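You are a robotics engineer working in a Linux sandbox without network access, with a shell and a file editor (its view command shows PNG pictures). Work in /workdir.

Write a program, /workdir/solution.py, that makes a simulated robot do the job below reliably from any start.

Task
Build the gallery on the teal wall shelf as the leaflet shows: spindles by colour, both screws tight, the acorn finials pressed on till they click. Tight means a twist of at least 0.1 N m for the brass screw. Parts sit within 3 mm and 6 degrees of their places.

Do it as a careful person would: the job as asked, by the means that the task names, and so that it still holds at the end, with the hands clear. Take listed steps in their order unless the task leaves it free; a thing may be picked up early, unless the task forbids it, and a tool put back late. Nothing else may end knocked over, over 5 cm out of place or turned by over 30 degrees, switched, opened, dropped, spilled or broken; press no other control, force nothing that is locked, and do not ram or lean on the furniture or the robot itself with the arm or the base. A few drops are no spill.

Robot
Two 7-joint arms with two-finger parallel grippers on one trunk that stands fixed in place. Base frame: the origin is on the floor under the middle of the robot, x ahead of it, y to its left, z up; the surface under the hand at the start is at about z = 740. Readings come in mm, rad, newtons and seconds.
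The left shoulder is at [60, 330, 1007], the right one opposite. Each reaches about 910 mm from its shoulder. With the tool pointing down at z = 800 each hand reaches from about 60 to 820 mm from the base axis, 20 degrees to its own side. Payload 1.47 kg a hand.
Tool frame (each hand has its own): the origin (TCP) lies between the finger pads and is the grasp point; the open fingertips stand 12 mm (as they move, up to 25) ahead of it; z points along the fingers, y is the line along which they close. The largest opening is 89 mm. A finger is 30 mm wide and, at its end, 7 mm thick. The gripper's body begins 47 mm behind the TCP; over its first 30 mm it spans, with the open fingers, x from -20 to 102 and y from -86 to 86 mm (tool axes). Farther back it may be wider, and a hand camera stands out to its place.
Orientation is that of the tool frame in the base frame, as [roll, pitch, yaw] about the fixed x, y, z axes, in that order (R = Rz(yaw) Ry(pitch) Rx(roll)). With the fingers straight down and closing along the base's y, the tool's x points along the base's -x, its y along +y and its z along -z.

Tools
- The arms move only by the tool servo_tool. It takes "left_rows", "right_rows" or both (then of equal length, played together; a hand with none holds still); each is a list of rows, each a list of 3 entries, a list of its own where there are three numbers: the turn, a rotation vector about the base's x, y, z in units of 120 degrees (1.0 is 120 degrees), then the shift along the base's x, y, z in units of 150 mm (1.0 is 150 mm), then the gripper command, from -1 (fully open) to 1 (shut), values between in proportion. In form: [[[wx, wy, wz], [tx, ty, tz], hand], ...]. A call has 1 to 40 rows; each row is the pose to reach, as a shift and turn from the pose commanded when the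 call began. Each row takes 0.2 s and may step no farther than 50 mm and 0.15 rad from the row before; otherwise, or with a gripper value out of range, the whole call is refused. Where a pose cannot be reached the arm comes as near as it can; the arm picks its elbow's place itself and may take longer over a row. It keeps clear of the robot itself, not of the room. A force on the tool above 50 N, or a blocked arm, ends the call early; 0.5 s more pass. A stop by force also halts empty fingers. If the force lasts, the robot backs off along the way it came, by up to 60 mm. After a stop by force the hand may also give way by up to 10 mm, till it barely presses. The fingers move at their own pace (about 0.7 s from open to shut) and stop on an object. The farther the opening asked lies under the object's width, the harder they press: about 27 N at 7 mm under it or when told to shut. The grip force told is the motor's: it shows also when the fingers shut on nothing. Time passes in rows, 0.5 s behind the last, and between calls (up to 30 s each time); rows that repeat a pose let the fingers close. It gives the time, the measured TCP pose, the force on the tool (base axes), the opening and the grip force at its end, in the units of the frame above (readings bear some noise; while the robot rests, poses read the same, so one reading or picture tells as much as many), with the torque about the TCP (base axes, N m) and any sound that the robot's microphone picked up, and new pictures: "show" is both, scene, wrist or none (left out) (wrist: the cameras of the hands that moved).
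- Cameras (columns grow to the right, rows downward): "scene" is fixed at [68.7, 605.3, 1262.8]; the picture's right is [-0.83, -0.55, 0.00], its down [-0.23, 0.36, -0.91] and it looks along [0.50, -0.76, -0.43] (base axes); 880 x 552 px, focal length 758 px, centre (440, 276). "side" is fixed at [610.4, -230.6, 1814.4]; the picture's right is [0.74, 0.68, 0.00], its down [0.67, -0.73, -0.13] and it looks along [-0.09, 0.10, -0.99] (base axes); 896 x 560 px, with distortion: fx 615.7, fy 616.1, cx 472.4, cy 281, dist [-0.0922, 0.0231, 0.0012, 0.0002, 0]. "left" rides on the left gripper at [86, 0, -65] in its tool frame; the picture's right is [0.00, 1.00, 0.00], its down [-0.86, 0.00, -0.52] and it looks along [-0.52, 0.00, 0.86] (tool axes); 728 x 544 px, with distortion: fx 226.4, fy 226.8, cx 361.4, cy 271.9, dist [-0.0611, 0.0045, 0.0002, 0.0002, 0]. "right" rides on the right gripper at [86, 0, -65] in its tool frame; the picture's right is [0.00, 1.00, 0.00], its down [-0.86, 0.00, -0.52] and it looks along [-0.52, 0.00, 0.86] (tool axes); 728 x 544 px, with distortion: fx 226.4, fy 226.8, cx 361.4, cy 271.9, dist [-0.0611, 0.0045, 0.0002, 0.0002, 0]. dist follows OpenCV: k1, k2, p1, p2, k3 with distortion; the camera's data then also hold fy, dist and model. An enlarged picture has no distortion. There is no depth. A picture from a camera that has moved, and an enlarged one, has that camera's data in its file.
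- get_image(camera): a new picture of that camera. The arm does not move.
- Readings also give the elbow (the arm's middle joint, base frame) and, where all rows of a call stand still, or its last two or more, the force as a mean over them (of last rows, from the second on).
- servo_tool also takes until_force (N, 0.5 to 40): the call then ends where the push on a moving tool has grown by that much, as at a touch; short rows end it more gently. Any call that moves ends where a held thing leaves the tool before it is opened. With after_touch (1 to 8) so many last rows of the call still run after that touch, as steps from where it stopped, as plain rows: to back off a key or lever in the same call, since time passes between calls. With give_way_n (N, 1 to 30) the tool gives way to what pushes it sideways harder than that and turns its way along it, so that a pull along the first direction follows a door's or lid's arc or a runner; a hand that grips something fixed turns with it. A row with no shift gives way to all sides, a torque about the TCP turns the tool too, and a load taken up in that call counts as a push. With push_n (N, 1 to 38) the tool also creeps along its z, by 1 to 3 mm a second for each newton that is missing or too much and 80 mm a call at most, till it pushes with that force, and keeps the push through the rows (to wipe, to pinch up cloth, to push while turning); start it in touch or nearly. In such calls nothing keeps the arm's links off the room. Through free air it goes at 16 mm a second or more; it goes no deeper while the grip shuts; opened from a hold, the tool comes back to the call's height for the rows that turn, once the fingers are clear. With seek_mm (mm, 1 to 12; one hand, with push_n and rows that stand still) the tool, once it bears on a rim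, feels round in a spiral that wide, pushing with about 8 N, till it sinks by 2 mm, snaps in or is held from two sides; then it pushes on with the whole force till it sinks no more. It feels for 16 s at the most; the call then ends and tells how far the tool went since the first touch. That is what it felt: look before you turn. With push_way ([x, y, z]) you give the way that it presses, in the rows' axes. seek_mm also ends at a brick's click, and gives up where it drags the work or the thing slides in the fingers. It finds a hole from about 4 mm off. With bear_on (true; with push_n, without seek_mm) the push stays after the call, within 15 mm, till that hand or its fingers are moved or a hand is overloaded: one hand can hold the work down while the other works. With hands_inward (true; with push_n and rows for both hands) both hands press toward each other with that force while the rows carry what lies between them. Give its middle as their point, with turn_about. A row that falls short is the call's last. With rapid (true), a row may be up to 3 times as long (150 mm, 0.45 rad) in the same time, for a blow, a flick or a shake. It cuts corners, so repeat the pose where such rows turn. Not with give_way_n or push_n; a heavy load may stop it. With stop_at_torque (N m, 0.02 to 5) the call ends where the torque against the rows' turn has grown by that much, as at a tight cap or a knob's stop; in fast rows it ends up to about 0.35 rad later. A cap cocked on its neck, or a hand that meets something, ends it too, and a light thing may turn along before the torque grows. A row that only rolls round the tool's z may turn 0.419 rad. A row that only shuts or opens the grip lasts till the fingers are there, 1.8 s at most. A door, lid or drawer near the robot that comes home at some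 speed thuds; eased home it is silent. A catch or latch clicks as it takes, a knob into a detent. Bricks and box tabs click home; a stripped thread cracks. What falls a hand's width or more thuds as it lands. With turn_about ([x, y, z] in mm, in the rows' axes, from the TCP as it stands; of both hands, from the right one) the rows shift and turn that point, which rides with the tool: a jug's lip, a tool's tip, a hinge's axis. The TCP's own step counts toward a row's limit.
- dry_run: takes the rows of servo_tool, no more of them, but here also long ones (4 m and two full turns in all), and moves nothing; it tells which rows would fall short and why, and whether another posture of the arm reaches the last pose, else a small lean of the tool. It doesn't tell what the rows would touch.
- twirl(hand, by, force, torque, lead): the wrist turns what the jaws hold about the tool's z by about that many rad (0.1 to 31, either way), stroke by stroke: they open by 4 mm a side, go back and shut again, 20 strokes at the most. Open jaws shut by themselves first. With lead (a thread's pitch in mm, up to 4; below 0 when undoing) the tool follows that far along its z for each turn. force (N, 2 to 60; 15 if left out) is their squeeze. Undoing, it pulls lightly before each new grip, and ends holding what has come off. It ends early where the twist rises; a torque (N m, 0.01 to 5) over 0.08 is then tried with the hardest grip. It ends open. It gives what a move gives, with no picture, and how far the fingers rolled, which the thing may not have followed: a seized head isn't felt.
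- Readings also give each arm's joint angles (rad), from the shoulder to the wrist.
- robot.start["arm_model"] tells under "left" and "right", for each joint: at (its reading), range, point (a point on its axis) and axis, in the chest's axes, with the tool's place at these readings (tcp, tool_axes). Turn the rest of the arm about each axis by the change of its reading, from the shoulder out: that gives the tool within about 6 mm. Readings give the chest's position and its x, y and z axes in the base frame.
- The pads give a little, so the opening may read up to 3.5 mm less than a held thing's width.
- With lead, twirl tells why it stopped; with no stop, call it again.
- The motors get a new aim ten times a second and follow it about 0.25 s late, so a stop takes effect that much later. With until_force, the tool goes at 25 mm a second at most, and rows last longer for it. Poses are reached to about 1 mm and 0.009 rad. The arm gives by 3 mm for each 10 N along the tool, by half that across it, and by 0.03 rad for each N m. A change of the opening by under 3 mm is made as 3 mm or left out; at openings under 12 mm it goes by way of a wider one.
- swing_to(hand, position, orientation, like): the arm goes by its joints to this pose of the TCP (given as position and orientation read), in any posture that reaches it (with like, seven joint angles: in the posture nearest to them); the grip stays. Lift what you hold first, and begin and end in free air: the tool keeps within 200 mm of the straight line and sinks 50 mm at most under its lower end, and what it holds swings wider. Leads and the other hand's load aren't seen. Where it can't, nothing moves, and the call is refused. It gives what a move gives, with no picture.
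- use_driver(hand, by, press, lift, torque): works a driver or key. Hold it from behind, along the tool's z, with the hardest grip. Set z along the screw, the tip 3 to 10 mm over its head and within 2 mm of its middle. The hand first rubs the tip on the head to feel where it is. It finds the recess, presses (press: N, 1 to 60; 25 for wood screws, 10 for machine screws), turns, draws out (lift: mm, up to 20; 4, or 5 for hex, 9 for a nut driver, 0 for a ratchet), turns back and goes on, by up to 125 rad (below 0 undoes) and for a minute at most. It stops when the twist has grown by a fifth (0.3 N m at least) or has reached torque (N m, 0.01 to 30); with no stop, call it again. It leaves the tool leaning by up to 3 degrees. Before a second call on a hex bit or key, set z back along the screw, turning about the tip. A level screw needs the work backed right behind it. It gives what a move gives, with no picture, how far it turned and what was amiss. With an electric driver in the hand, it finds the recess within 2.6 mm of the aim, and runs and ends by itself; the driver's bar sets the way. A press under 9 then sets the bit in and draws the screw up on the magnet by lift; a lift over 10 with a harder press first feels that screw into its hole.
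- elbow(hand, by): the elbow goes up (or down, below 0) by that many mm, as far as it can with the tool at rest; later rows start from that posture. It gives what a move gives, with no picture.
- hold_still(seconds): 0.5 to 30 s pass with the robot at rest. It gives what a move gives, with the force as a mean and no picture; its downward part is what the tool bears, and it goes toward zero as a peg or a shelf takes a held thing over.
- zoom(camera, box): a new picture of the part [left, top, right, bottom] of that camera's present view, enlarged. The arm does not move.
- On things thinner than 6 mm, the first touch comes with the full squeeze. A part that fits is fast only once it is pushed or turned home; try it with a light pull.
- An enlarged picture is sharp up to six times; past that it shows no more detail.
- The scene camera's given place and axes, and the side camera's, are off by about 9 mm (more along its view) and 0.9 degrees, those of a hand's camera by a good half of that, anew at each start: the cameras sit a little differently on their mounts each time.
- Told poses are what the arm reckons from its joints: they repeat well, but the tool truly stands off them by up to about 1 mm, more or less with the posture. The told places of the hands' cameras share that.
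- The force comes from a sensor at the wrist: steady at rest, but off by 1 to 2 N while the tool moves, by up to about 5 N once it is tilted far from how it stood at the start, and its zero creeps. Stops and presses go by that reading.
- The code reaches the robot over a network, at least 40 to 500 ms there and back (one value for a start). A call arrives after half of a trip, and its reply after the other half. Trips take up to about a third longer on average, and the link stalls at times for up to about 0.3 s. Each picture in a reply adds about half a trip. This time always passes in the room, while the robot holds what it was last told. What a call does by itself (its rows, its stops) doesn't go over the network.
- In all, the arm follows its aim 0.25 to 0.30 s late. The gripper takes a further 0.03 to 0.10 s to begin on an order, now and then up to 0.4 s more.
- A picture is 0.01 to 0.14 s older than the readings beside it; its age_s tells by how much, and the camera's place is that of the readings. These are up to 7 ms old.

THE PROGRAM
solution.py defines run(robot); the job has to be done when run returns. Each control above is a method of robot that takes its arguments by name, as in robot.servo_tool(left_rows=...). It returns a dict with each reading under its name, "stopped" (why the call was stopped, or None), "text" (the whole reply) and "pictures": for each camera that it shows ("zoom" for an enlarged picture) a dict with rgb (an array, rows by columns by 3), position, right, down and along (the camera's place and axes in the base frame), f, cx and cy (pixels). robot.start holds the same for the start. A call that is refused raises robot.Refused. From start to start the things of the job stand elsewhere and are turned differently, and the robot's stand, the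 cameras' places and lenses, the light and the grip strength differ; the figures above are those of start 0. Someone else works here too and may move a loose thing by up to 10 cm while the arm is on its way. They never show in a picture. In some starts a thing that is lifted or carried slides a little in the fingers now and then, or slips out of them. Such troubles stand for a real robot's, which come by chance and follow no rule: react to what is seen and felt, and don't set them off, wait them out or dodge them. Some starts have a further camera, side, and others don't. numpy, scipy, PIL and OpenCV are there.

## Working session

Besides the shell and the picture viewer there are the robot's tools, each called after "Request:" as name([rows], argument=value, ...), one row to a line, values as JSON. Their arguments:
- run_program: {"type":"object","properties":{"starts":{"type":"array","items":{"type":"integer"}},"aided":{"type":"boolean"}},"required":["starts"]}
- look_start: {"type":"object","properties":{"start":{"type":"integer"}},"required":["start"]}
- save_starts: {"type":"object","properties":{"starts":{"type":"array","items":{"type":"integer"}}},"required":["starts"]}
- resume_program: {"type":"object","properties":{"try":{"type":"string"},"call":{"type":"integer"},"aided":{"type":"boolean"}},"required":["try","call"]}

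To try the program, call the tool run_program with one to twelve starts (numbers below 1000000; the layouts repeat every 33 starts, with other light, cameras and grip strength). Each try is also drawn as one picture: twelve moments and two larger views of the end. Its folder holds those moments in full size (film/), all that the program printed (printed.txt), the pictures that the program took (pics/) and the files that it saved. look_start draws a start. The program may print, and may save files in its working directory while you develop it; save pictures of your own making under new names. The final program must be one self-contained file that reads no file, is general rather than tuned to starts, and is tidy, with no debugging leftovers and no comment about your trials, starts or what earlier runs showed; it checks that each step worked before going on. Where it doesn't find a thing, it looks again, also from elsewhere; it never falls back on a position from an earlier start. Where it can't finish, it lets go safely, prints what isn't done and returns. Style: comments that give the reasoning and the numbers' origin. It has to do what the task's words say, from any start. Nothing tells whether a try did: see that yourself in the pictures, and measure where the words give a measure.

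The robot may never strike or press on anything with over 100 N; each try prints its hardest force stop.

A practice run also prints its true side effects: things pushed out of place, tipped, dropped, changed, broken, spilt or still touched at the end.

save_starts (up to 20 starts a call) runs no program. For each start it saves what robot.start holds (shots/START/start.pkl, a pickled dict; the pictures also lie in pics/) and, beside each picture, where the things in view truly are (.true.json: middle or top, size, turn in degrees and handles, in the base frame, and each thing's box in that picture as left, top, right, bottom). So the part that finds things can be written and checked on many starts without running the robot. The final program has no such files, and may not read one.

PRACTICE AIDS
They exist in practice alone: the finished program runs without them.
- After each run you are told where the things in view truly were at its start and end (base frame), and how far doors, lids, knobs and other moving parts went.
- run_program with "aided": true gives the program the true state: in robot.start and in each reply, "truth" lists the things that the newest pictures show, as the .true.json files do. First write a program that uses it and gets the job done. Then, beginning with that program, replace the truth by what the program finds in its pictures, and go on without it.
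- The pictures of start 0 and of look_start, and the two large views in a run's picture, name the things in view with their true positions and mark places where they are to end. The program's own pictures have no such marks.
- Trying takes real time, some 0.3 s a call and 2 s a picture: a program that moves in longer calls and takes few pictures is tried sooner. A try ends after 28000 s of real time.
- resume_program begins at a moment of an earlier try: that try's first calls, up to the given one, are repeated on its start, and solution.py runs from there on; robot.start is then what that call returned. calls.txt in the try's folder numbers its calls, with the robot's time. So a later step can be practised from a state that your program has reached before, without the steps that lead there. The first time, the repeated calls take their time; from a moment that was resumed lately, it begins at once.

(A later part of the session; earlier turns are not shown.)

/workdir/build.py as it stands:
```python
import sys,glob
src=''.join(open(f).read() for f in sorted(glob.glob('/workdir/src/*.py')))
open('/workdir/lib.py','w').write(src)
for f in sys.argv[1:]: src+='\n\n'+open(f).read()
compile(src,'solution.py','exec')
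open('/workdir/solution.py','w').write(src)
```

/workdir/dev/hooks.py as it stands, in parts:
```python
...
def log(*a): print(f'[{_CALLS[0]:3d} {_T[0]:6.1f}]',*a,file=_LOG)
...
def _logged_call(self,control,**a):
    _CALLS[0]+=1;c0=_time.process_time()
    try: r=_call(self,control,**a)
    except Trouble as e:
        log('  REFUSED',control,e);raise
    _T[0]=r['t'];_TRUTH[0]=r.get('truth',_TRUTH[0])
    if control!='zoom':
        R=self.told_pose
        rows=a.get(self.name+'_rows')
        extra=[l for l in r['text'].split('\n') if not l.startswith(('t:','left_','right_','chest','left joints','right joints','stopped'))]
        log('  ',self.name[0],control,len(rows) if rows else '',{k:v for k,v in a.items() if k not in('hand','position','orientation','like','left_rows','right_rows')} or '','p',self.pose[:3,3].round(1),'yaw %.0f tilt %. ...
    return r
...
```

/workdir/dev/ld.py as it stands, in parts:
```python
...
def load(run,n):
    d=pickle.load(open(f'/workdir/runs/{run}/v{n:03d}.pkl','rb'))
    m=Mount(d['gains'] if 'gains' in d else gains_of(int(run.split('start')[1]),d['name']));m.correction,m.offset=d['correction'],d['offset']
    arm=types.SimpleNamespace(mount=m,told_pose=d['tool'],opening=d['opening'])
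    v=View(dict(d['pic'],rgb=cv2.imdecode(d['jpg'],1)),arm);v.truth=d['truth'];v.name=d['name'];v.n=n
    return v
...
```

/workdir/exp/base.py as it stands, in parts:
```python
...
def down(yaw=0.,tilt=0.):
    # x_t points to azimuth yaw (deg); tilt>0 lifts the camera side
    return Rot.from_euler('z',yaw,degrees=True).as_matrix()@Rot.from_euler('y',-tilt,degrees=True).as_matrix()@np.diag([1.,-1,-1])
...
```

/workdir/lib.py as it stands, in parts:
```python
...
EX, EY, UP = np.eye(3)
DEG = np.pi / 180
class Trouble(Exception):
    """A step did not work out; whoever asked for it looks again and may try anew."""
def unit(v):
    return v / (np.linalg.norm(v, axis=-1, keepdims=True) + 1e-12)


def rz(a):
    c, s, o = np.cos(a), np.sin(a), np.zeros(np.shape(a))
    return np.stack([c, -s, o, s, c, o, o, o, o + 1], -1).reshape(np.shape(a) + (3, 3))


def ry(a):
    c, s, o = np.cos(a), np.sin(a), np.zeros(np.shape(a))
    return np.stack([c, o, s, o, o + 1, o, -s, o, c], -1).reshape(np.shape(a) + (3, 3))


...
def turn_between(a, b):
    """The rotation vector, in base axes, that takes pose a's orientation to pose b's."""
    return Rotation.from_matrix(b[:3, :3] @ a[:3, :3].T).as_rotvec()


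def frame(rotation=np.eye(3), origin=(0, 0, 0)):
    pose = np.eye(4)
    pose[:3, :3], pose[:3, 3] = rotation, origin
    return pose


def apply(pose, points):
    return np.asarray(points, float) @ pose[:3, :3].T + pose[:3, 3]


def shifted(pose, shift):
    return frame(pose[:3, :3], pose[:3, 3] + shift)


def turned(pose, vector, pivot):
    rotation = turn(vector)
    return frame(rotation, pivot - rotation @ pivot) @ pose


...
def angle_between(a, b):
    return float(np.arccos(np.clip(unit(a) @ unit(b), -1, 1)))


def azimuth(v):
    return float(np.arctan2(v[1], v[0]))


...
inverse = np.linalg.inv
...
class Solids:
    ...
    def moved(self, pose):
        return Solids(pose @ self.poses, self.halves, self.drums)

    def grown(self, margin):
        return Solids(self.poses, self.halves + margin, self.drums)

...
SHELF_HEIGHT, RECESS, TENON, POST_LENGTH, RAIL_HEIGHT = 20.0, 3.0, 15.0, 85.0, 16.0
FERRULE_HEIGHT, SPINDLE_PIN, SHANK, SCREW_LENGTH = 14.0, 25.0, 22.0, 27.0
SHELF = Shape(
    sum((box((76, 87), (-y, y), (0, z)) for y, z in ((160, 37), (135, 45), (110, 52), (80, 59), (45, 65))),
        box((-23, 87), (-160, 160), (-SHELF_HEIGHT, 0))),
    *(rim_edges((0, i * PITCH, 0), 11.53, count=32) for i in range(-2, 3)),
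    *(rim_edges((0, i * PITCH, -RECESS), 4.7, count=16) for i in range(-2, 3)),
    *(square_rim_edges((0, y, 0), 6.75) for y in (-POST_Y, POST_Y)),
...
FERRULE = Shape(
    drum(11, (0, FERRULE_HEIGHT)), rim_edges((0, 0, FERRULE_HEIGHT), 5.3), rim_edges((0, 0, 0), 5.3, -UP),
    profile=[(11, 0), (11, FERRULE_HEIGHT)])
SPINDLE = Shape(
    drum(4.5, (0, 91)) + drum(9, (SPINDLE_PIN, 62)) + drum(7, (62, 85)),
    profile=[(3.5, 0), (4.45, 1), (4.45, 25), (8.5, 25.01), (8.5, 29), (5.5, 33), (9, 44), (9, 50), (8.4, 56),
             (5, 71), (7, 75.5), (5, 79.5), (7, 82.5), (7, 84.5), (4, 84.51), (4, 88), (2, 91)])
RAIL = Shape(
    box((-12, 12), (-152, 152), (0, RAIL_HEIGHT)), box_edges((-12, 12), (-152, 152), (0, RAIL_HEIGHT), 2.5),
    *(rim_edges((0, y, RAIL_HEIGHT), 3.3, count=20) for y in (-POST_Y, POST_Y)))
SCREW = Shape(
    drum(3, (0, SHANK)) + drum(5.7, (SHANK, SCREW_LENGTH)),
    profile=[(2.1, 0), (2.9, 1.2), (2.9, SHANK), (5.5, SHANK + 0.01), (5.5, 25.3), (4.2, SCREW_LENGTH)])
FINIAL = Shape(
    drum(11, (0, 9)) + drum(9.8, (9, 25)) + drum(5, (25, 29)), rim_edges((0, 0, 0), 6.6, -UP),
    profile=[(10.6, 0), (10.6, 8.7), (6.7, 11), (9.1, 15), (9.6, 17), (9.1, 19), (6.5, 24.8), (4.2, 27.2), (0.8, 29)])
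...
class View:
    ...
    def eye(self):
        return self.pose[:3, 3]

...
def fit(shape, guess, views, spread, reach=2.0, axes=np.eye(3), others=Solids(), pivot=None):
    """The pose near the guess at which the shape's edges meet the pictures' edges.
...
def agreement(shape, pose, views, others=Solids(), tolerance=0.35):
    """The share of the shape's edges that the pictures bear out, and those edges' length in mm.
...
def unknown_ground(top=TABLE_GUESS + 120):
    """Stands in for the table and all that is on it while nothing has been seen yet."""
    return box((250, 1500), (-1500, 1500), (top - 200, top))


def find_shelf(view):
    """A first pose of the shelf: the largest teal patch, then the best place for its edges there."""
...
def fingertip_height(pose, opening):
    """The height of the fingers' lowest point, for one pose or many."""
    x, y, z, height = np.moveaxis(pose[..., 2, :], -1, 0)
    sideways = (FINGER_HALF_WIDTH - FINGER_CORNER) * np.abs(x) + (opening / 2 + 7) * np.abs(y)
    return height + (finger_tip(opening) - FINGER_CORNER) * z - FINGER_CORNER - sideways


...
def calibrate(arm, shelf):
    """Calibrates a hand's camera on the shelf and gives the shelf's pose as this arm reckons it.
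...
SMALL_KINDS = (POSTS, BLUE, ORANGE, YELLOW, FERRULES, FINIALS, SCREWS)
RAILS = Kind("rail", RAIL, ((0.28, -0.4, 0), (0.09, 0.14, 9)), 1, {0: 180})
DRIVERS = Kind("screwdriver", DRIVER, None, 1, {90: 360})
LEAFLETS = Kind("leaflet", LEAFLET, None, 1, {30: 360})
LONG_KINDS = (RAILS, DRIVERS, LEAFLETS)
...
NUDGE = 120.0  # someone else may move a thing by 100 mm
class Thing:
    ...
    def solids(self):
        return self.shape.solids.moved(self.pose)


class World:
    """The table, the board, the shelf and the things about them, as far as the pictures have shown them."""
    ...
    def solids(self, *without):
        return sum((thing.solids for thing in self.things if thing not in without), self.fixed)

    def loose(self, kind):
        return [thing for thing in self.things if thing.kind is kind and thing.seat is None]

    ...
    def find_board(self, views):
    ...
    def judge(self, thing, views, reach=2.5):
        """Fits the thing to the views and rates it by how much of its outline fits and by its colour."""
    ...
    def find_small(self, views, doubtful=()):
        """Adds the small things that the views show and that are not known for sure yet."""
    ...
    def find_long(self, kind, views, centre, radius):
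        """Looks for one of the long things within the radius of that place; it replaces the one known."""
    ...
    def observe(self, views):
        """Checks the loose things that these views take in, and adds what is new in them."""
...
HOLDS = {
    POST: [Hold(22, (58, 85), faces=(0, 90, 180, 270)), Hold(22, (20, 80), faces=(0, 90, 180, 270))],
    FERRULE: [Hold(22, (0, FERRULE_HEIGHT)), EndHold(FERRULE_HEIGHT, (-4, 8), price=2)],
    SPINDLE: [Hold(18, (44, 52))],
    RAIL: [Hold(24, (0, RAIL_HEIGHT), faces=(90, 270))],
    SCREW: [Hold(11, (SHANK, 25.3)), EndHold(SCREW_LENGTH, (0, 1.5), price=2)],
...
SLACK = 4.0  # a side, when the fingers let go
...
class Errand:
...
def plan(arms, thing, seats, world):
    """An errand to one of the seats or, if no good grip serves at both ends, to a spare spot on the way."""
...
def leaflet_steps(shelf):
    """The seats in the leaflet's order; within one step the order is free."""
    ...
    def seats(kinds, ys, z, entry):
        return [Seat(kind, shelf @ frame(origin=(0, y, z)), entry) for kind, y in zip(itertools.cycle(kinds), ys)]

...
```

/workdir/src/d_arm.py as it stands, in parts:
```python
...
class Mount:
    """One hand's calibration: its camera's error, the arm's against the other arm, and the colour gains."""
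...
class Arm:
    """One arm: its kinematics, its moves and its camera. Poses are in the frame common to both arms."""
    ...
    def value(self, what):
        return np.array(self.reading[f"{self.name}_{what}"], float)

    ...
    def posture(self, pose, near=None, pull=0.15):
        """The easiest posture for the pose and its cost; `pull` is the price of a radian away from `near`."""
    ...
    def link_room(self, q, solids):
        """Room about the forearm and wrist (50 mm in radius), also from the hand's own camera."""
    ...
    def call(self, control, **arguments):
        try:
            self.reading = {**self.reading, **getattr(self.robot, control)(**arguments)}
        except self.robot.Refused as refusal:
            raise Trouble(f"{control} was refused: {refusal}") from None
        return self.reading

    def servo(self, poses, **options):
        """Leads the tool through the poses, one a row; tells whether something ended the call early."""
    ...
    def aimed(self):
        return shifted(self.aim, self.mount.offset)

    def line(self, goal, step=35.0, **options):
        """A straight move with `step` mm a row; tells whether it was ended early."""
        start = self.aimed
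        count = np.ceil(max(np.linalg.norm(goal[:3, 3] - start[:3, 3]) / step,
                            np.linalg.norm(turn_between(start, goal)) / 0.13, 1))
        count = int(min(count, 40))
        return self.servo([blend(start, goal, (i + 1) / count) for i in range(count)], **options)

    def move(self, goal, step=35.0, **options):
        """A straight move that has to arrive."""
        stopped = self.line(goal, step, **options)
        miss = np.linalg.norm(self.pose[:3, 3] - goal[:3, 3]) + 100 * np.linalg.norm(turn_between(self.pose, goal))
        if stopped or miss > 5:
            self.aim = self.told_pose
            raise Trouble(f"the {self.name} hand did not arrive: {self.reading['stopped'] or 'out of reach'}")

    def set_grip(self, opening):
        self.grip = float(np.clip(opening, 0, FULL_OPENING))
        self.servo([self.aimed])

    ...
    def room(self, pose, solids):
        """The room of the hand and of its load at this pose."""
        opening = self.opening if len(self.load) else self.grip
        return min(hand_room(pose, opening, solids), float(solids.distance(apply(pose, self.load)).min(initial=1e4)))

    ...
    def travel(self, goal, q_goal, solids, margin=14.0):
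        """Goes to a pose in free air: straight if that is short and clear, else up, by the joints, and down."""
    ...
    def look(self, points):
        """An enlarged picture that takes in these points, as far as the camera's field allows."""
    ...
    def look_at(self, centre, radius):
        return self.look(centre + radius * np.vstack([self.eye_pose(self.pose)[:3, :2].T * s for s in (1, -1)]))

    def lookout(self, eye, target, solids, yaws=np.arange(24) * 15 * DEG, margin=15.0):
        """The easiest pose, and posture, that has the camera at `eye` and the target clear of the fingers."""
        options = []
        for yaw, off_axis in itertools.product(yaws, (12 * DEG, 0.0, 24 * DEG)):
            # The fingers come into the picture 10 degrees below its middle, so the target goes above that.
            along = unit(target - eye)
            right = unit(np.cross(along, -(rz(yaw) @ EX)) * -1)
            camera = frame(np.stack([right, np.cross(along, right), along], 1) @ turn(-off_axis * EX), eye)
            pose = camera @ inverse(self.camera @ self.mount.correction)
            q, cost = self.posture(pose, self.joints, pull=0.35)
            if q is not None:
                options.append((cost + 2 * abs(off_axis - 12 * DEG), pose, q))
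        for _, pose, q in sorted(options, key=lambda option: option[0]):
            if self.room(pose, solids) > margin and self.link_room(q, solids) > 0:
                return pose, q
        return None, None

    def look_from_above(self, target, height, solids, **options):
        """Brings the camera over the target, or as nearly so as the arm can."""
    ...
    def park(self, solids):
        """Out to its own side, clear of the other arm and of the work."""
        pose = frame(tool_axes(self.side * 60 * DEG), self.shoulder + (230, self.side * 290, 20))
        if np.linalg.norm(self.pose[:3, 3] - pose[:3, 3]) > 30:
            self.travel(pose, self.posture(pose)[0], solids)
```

```bash
cd /workdir && python3 - <<'EOF'
s=open('src/d_arm.py').read()
s=s.replace('''    def lookout(self, eye, target, solids, yaws=np.arange(24) * 15 * DEG, margin=15.0):''','''    def lookout(self, eye, target, solids, yaws=np.arange(24) * 15 * DEG, near=None):''')
s=s.replace("q, cost = self.posture(pose, self.joints, pull=0.35)","q, cost = self.posture(pose, self.joints if near is None else near, pull=0.35)")
s=s.replace("if self.room(pose, solids) > margin and self.link_room(q, solids) > 0:\n                return pose, q","if self.room(pose, solids) > 15 and self.link_room(q, solids) > 0:\n                return pose, q")
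open('src/d_arm.py','w').write(s)
EOF
cat > src/h_job.py <<'EOF'


# ---------------------------------------------------------------------------------------------
# The job
# ---------------------------------------------------------------------------------------------

ALONG_X = np.array([-20, 0, 20, 160, 180, 200]) * DEG  # hand yaws that lay the picture's long side along the board


def tool_for(seat_pose, shape, held, tool):
    """The pose nearest to `tool` that has the held part at the seat."""
    part = tool @ held
    axis = np.cross(part[:3, 2], seat_pose[:3, 2])
    part = turned(part, unit(axis) * angle_between(part[:3, 2], seat_pose[:3, 2]), part[:3, 3])
    if shape.profile is None:
        period = 2 * np.pi / len(HOLDS[shape][0].faces)
        twist = azimuth((inverse(part) @ seat_pose)[:, 0])
        part = part @ frame(rz((twist + period / 2) % period - period / 2))
    return frame(part[:3, :3], seat_pose[:3, 3]) @ inverse(held)


def furthest_move(shape, a, b):
    """How far the part's outline lies apart at two poses; a turned part may spin."""
    points = shape.points * ((1, 1, 1) if shape.profile is None else (0, 0, 1))
    return float(np.linalg.norm(apply(a, points) - apply(b, points), axis=1).max())


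class Job:
    def __init__(self, robot):
        self.left, self.right = self.arms = [Arm(robot, "left"), Arm(robot, "right")]
        self.world, self.steps = None, []

    # ----- getting to know the place

    def survey(self, arm, solids):
        """Four pictures from above that cover this arm's half of the board and the table around it."""
        views = []
        for x, y in ((-110, 70), (90, 70), (90, 340), (-110, 340)):
            centre = apply(self.world.shelf, (x, arm.side * y, -SHELF_HEIGHT))
            arm.look_from_above(centre, 340, solids, yaws=ALONG_X)
            views.append(arm.look_at(centre, 175))
        arm.park(solids)
        return views

    def get_ready(self):
        ground = unknown_ground()
        self.left.park(ground)
        self.right.look_from_above(np.array([520, -80, 770.0]), 370, ground, yaws=ALONG_X)
        shelf = find_shelf(self.right.look_at(np.array([560, -80, 770.0]), 420))
        self.world = world = World(calibrate(self.right, shelf))
        views = self.survey(self.right, ground)
        self.left.mount.offset = world.shelf[:3, 3] - calibrate(self.left, world.shelf)[:3, 3]
        views += self.survey(self.left, ground)
        world.find_board(views)
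        world.find_long(RAILS, views, world.shelf[:3, 3], 400)
        world.find_long(DRIVERS, views, world.shelf[:3, 3], 400)
        world.find_long(LEAFLETS, views, apply(world.shelf, (330, 0, 0)), 200)
        world.find_small(views)
        self.steps = leaflet_steps(world.shelf)

    def make_way_for(self, arm):
        (self.left if arm is self.right else self.right).park(self.world.solids())

    # ----- taking a part

    def inspect(self, errand):
        """Looks at the errand's part from above, where it may have been moved; gives it and a close picture."""
        arm, world, place = errand.arm, self.world, errand.thing.middle
        arm.look_from_above(place, 210, world.solids(), near=errand.q_pick)
        world.observe([arm.look_at(place, NUDGE)])
        thing = min(world.loose(errand.thing.kind), key=lambda t: np.linalg.norm(t.middle - place), default=None)
        if thing is None or np.linalg.norm(thing.middle - place) > 30:
            raise Trouble(f"the {errand.thing.kind.name} is not where it was")
        thing.set_aside = errand.thing.set_aside
        view = arm.look_at(thing.middle, thing.shape.radius + 10)
        world.judge(thing, [view])
        log('inspect', thing.kind.name, thing.middle, thing.pose[:3, 2], np.array(thing.debug), 'moved', thing.middle - place)
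        return thing, view

    def approach(self, arm, thing, seats, from_above):
        """Brings the open fingers over the part and measures it from there; gives the errand to go by."""
        world = self.world
        for _ in range(3):
            errand = plan([arm], thing, seats, world)
            if errand is None:
                raise Trouble(f"no grip on the {thing.kind.name} has room")
            log('plan', arm.name, type(errand.hold).__name__, '%.1f' % errand.cost, errand.pick[:3, 3], yt(errand.pick), errand.opening, '->', errand.seat.pose[:3, 3], yt(errand.place))
            top = apply(thing.pose, thing.shape.points)[:, 2].max()
            above = shifted(errand.pick, (top + 15 - fingertip_height(errand.pick, errand.opening)) * UP)
            arm.set_grip(errand.opening)
            arm.travel(above, arm.posture(above, errand.q_pick, pull=2)[0], world.solids())
            view, before = arm.look_at(thing.middle, thing.shape.radius + 10), thing.pose
            others = world.solids(thing).near(thing.middle, 150)
            thing.pose = fit(thing.shape, before, [from_above, view], (2, 2, 0.7, 0.05, 0.05, 0.1), others=others)
            share = agreement(thing.shape, thing.pose, [view], others, 0.6)
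            log('approach', thing.middle, thing.pose[:3, 2], share, furthest_move(thing.shape, before, thing.pose))
            if share[0] < 0.5:
                raise Trouble(f"the {thing.kind.name} is not under the fingers")
            if furthest_move(thing.shape, before, thing.pose) < 2:
                break
        errand.pick = shifted(errand.pick, (thing.middle - apply(before, thing.shape.middle)) * (1, 1, 0))
        return errand

    def pick(self, errand):
        """Takes the part and lifts it clear; gives its pose in the tool frame."""
        arm, thing, above = errand.arm, errand.thing, errand.arm.aimed
        if arm.line(errand.pick, 8, until_force=4):
            if arm.pose[2, 3] - errand.pick[2, 3] > 2.5:
                arm.move(above)
                raise Trouble(f"the fingers met something at the {thing.kind.name}")
            arm.move(shifted(arm.aimed, 0.7 * UP))
        arm.set_grip(0)
        if abs(arm.opening - errand.hold.width) > 3:
            arm.set_grip(errand.opening)
            arm.move(above)
            raise Trouble(f"the fingers did not get the {thing.kind.name}")
        held = inverse(arm.pose) @ thing.pose
        if (errand.place @ held)[:3, 2] @ errand.seat.pose[:3, 2] < 0:  # a ferrule goes in either end up
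            held = held @ frame(ry(np.pi), FERRULE_HEIGHT * UP)
        arm.load = apply(held, thing.shape.points)
        self.world.things.remove(thing)
        arm.move(shifted(arm.aimed, 40 * UP), 10)
        return held

    # ----- putting it in

    def measure_held(self, view, shape, held):
        """The held part's pose in the tool frame. It may have slid, and then it has slid down."""
        tool, found = view.tool, []
        for slide in (0, 3, 6, 9):
            guess = shifted(tool @ held, -slide * UP)
            pose = fit(shape, guess, [view], (1.2, 0.7, 1.2, 0.02, 0.06, 0.02), axes=tool[:3, :3])
            found.append((agreement(shape, pose, [view])[0] - 0.005 * slide, pose))
        share, pose = max(found, key=lambda f: f[0])
        log('held', np.array([f[0] for f in found]), (inverse(tool) @ pose)[:3, 3] - held[:3, 3], turn_between(held, inverse(tool) @ pose) / DEG)
        return inverse(tool) @ pose

    def measure_seat(self, view, seat, hiding):
        """The seat's pose as this picture shows it, from the shelf or the part that it lies in."""
        below = {SPINDLE: FERRULE, SCREW: RAIL, FINIAL: RAIL}.get(seat.kind.shape)
        near = [thing for thing in self.world.things if thing.seat is not None]
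        base = min((t for t in near if t.shape is below), key=lambda t: np.linalg.norm(t.middle - seat.pose[:3, 3]), default=None)
        shape, pose = (SHELF, self.world.shelf) if base is None else (base.shape, base.pose)
        others = sum((thing.solids for thing in near if thing is not base), hiding)
        seen = fit(shape, pose, [view], (1.5, 1.5, 0.6, 0.003, 0.003, 0.005), others=others, pivot=seat.pose[:3, 3])
        found = seen @ inverse(pose) @ seat.pose
        log('seat', agreement(shape, seen, [view], others), found[:3, 3] - seat.pose[:3, 3], turn_between(seat.pose, found) * 1e3)
        return found

    def let_go(self, errand, pose):
        arm, thing = errand.arm, errand.thing
        arm.set_grip(errand.hold.width + 2 * SLACK)
        arm.load, thing.pose = np.zeros((0, 3)), pose
        self.world.things.append(thing)
        top = apply(pose, thing.shape.points)[:, 2].max()
        arm.move(shifted(arm.aimed, (top + 15 - fingertip_height(arm.pose, arm.opening)) * UP), 15)

    def set_aside(self, errand, held):
        arm = errand.arm
        over = shifted(errand.place, 25 * UP)
        arm.travel(over, arm.posture(over, errand.q_place, pull=2)[0], self.world.solids())
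        arm.line(shifted(errand.place, -1 * UP), 5, until_force=3)
        errand.thing.set_aside = True
        self.let_go(errand, arm.pose @ held)

    def insert(self, errand, held):
        arm, seat, shape = errand.arm, errand.seat, errand.thing.shape
        goal = tool_for(seat.pose, shape, held, errand.place)
        over = shifted(goal, (seat.entry + 20) * UP)
        arm.travel(over, arm.posture(over, errand.q_place, pull=2)[0], self.world.solids())
        rim = seat.pose[:3, 3] + seat.entry * UP
        for gap in (4, 2):
            view = arm.look(np.vstack([apply(arm.pose @ held, shape.points), rim + 30 * np.vstack([np.eye(3), -np.eye(3)])[[0, 1, 3, 4]]]))
            held = self.measure_held(view, shape, held)
            seen = self.measure_seat(view, seat, shape.solids.grown(0.5).moved(view.tool @ held))
            goal = tool_for(seen, shape, held, goal)
            arm.move(shifted(goal, (seat.entry + gap) * UP), 6)
        log('residual', arm.pose[:3, 3] - arm.aimed[:3, 3])
        arm.line(shifted(goal, -2 * UP), 3, until_force=18 if shape is FINIAL else 5)
        log('INSERTED', seat.kind.name, (arm.pose @ held)[:3, 3] - seen[:3, 3], arm.value('wrist_force'))
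        if (arm.pose @ held)[2, 3] - seen[2, 3] > 1.5:
            arm.look_at(rim, 30)
            arm.servo([arm.aimed] * 3, push_n=10, seek_mm=3, push_way=[0, 0, -1])
            log('SEEK', (arm.pose @ held)[:3, 3] - seen[:3, 3], arm.reading['text'][-300:])
        self.let_go(errand, seat.pose)
        seat.thing, errand.thing.seat = errand.thing, seat
        arm.look_at(rim, 50)

    def tighten(self, seat):
        pass

    def fetch(self, seats):
        """Brings one part to one of these seats, or a step nearer to it."""
        world, errands = self.world, []
        for kind in dict.fromkeys(seat.kind for seat in seats):
            for thing in world.loose(kind):
                errands.append(plan(self.arms, thing, [seat for seat in seats if seat.kind is kind], world))
        errand = min(filter(None, errands), key=lambda e: e.cost - 3 * e.thing.set_aside, default=None)
        if errand is None:
            raise Trouble("no part in reach")
        self.make_way_for(errand.arm)
        thing, view = self.inspect(errand)
        errand = self.approach(errand.arm, thing, [seat for seat in seats if seat.kind is thing.kind], view)
        held = self.pick(errand)
        if errand.seat.entry:
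            self.insert(errand, held)
        else:
            self.set_aside(errand, held)

    def build(self):
        for step in self.steps:
            troubles = 0
            while any(seat.thing is None for seat in step):
                checkpoint(self)
                try:
                    self.fetch([seat for seat in step if seat.thing is None])
                except Trouble as trouble:
                    log('TROUBLE', trouble)
                    troubles += 1
                    if troubles > 2 or any(len(arm.load) for arm in self.arms):
                        raise
        checkpoint(self)
EOF
cat >> dev/hooks.py <<'EOF'
def yt(p): return 'yaw %.0f tilt %.0f'%(azimuth(np.cross(p[:3,1],-UP))/DEG,np.arctan2(p[2,0],-p[2,2])/DEG)
def checkpoint(job):
    w=job.world;seats=[s for st in job.steps for s in st]
    d=dict(shelf=w.shelf,board=w.board,things=[(t.kind.name,t.pose,t.merit,t.set_aside,seats.index(t.seat) if t.seat else None) for t in w.things],
      arms=[(a.mount.correction,a.mount.offset,a.mount.gains,a.aim,a.grip,a.lens,a.camera,a.shoulder) for a in job.arms],calls=_CALLS[0],n=_N[0],extra=[getattr(s,'done',False) for s in seats])
    _pk.dump(d,open(f'cp{_CALLS[0]:04d}.pkl','wb'));log('CHECKPOINT',_CALLS[0],sum(s.thing is not None for s in seats),'cpu %.0f'%_time.process_time())
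def restore(robot,f):
    d=_pk.load(open(f,'rb'));job=Job.__new__(Job);job.arms=[]
    for name,v in zip(('left','right'),d['arms']):
        a=Arm.__new__(Arm);a.robot,a.name,a.side=robot,name,1 if name=='left' else -1
        a.mount=Mount(v[2]);a.mount.correction,a.mount.offset=v[:2];a.aim,a.grip,a.lens,a.camera,a.shoulder=v[3:];a.load=np.zeros((0,3));a.reading={};job.arms.append(a)
    job.left,job.right=job.arms;job.world=w=World(d['shelf']);w.board=d['board'];job.steps=leaflet_steps(w.shelf);seats=[s for st in job.steps for s in st]
    K={k.name:k for k in SMALL_KINDS+LONG_KINDS}
    for n,p,m,sa,si in d['things']:
        t=Thing(K[n],p);t.merit,t.set_aside=m,sa;w.things.append(t)
        if si is not None: t.seat=seats[si];t.seat.thing=t
    for s,x in zip(seats,d['extra']): s.done=x
    _CALLS[0]=d['calls'];_N[0]=d['n']
    for a in job.arms: a.call('hold_still',seconds=0.5)
    return job
EOF
cat > dev/main.py <<'EOF'
def run(robot):
    job=Job(robot)
    try:
        job.get_ready();job.build()
    except Trouble as t:
        log('FAILED',t);print('FAILED',t)
EOF
python3 build.py dev/hooks.py dev/main.py
```

```text
(no output)
```

Request:
run_program(starts=[9,14], aided=true)

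```text
start 9: the program crashed; ended at 116 s after 55 calls; force stops 0; side effects: none; picture: runs/010_start9/film.png
truly, at the start (base frame, mm): china ferrule middle [444.0, -336.0, 752.0], turned 37.0 degrees; blue spindle middle [515.0, 367.0, 796.0], turned -90.0 degrees; china ferrule middle [534.0, -298.0, 756.0], turned -140.0 degrees; orange spindle middle [585.0, 397.0, 796.0], turned -90.0 degrees; china ferrule middle [673.0, -191.0, 756.0], turned 130.0 degrees; yellow spindle middle [515.0, 422.0, 796.0], turned -90.0 degrees; china ferrule middle [556.0, 63.0, 756.0], turned 77.0 degrees; orange spindle middle [515.0, 312.0, 796.0], turned -90.0 degrees; china ferrule middle [514.0, -15.0, 756.0], turned 134.0 degrees; blue spindle middle [585.0, 342.0, 796.0], turned -90.0 degrees; oak gallery rail middle [473.0, 86.0, 757.0], turned -90.0 degrees; square post middle [553.0, 459.0, 791.0], turned 13.0 degrees; square post middle [632.0, 288.0, 791.0], turned -136.0 degrees; brass screw middle [764.0, -161.0, 744.0], turned -157.0 degrees; acorn finial middle [605.0, -263.0, 763.0], turned -90.0 degrees; brass screw middle [620.0, -198.0, 762.0], turned -90.0 degrees
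truly, at the end (base frame, mm): china ferrule middle [444.0, -336.0, 752.0], turned 37.0 degrees; blue spindle middle [515.0, 367.0, 796.0], turned -90.0 degrees; china ferrule middle [534.0, -298.0, 756.0], turned -140.0 degrees; orange spindle middle [585.0, 397.0, 796.0], turned -90.0 degrees; china ferrule middle [673.0, -191.0, 756.0], turned 130.0 degrees; yellow spindle middle [515.0, 422.0, 796.0], turned -90.0 degrees; china ferrule middle [556.0, 63.0, 756.0], turned 77.0 degrees; orange spindle middle [515.0, 312.0, 796.0], turned -90.0 degrees; china ferrule middle [514.0, -15.0, 756.0], turned 134.0 degrees; blue spindle middle [585.0, 342.0, 796.0], turned -90.0 degrees; oak gallery rail middle [473.0, 86.0, 757.0], turned -90.0 degrees; square post middle [553.0, 459.0, 791.0], turned 13.0 degrees; square post middle [632.0, 288.0, 791.0], turned -136.0 degrees; brass screw middle [764.0, -161.0, 744.0], turned -157.0 degrees; acorn finial middle [605.0, -263.0, 763.0], turned -90.0 degrees; brass screw middle [620.0, -198.0, 762.0], turned -90.0 degrees
Traceback (most recent call last):
  File "solution.py", line 1812, in run
    job.get_ready();job.build()
                    ~~~~~~~~~^^
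  File "solution.py", line 1753, in build
    self.fetch([seat for seat in step if seat.thing is None])
    ~~~~~~~~~~^^^^^^^^^^^^^^^^^^^^^^^^^^^^^^^^^^^^^^^^^^^^^^^
  File "solution.py", line 1739, in fetch
    thing, view = self.inspect(errand)
                  ~~~~~~~~~~~~^^^^^^^^
  File "solution.py", line 1607, in inspect
    world.observe([arm.look_at(place, NUDGE)])
    ~~~~~~~~~~~~~^^^^^^^^^^^^^^^^^^^^^^^^^^^^^
  File "solution.py", line 1322, in observe
    doubtful += [thing] * (thing.merit > POSSIBLE)
                ~~~~~~~~^~~~~~~~~~~~~~~~~~~~~~~~~~
TypeError: can't multiply sequence by non-int of type 'numpy.bool'

start 14: the program crashed; ended at 314 s after 161 calls; force stops 0; side effects: none; picture: runs/010_start14/film.png
truly, at the start (base frame, mm): china ferrule middle [434.0, -418.0, 756.0], turned 138.0 degrees; blue spindle middle [515.0, 217.0, 796.0], turned -90.0 degrees; china ferrule middle [514.0, -389.0, 756.0], turned -10.0 degrees; orange spindle middle [585.0, 247.0, 796.0], turned -90.0 degrees; china ferrule middle [430.0, -150.0, 756.0], turned -123.0 degrees; yellow spindle middle [515.0, 272.0, 796.0], turned -90.0 degrees; china ferrule middle [462.0, -516.0, 747.0], turned 132.0 degrees; orange spindle middle [515.0, 162.0, 796.0], turned -90.0 degrees; china ferrule middle [421.0, -281.0, 756.0], turned 65.0 degrees; blue spindle middle [585.0, 192.0, 796.0], turned -90.0 degrees; oak gallery rail middle [491.0, -37.0, 757.0], turned 95.0 degrees; square post middle [619.0, 310.0, 791.0], turned 140.0 degrees; square post middle [765.0, -125.0, 782.0], turned 156.0 degrees; brass screw middle [546.0, -313.0, 753.0], turned -118.0 degrees; acorn finial middle [543.0, -449.0, 759.0], turned -173.0 degrees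; brass screw middle [651.0, -385.0, 753.0], turned 18.0 degrees
truly, at the end (base frame, mm): china ferrule middle [434.0, -418.0, 756.0], turned 138.0 degrees; blue spindle middle [515.0, 217.0, 796.0], turned -90.0 degrees; china ferrule middle [514.0, -389.0, 756.0], turned -10.0 degrees; orange spindle middle [585.0, 247.0, 796.0], turned -90.0 degrees; china ferrule middle [607.0, -77.0, 774.0], turned -46.0 degrees; yellow spindle middle [515.0, 272.0, 796.0], turned -90.0 degrees; china ferrule middle [609.0, -169.0, 775.0], turned -33.0 degrees; orange spindle middle [515.0, 162.0, 796.0], turned -90.0 degrees; china ferrule middle [609.0, -123.0, 775.0], turned 41.0 degrees; blue spindle middle [585.0, 192.0, 796.0], turned -90.0 degrees; oak gallery rail middle [491.0, -37.0, 757.0], turned 95.0 degrees; square post middle [608.0, 57.0, 796.0], turned -90.0 degrees; square post middle [608.0, -213.0, 796.0], turned -180.0 degrees; brass screw middle [546.0, -313.0, 753.0], turned -118.0 degrees; acorn finial middle [543.0, -449.0, 759.0], turned -173.0 degrees; brass screw middle [651.0, -385.0, 753.0], turned 18.0 degrees
Traceback (most recent call last):
  File "solution.py", line 1812, in run
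    job.get_ready();job.build()
                    ~~~~~~~~~^^
  File "solution.py", line 1753, in build
    self.fetch([seat for seat in step if seat.thing is None])
    ~~~~~~~~~~^^^^^^^^^^^^^^^^^^^^^^^^^^^^^^^^^^^^^^^^^^^^^^^
  File "solution.py", line 1739, in fetch
    thing, view = self.inspect(errand)
                  ~~~~~~~~~~~~^^^^^^^^
  File "solution.py", line 1607, in inspect
    world.observe([arm.look_at(place, NUDGE)])
    ~~~~~~~~~~~~~^^^^^^^^^^^^^^^^^^^^^^^^^^^^^
  File "solution.py", line 1322, in observe
    doubtful += [thing] * (thing.merit > POSSIBLE)
                ~~~~~~~~^~~~~~~~~~~~~~~~~~~~~~~~~~
TypeError: can't multiply sequence by non-int of type 'numpy.bool'
```

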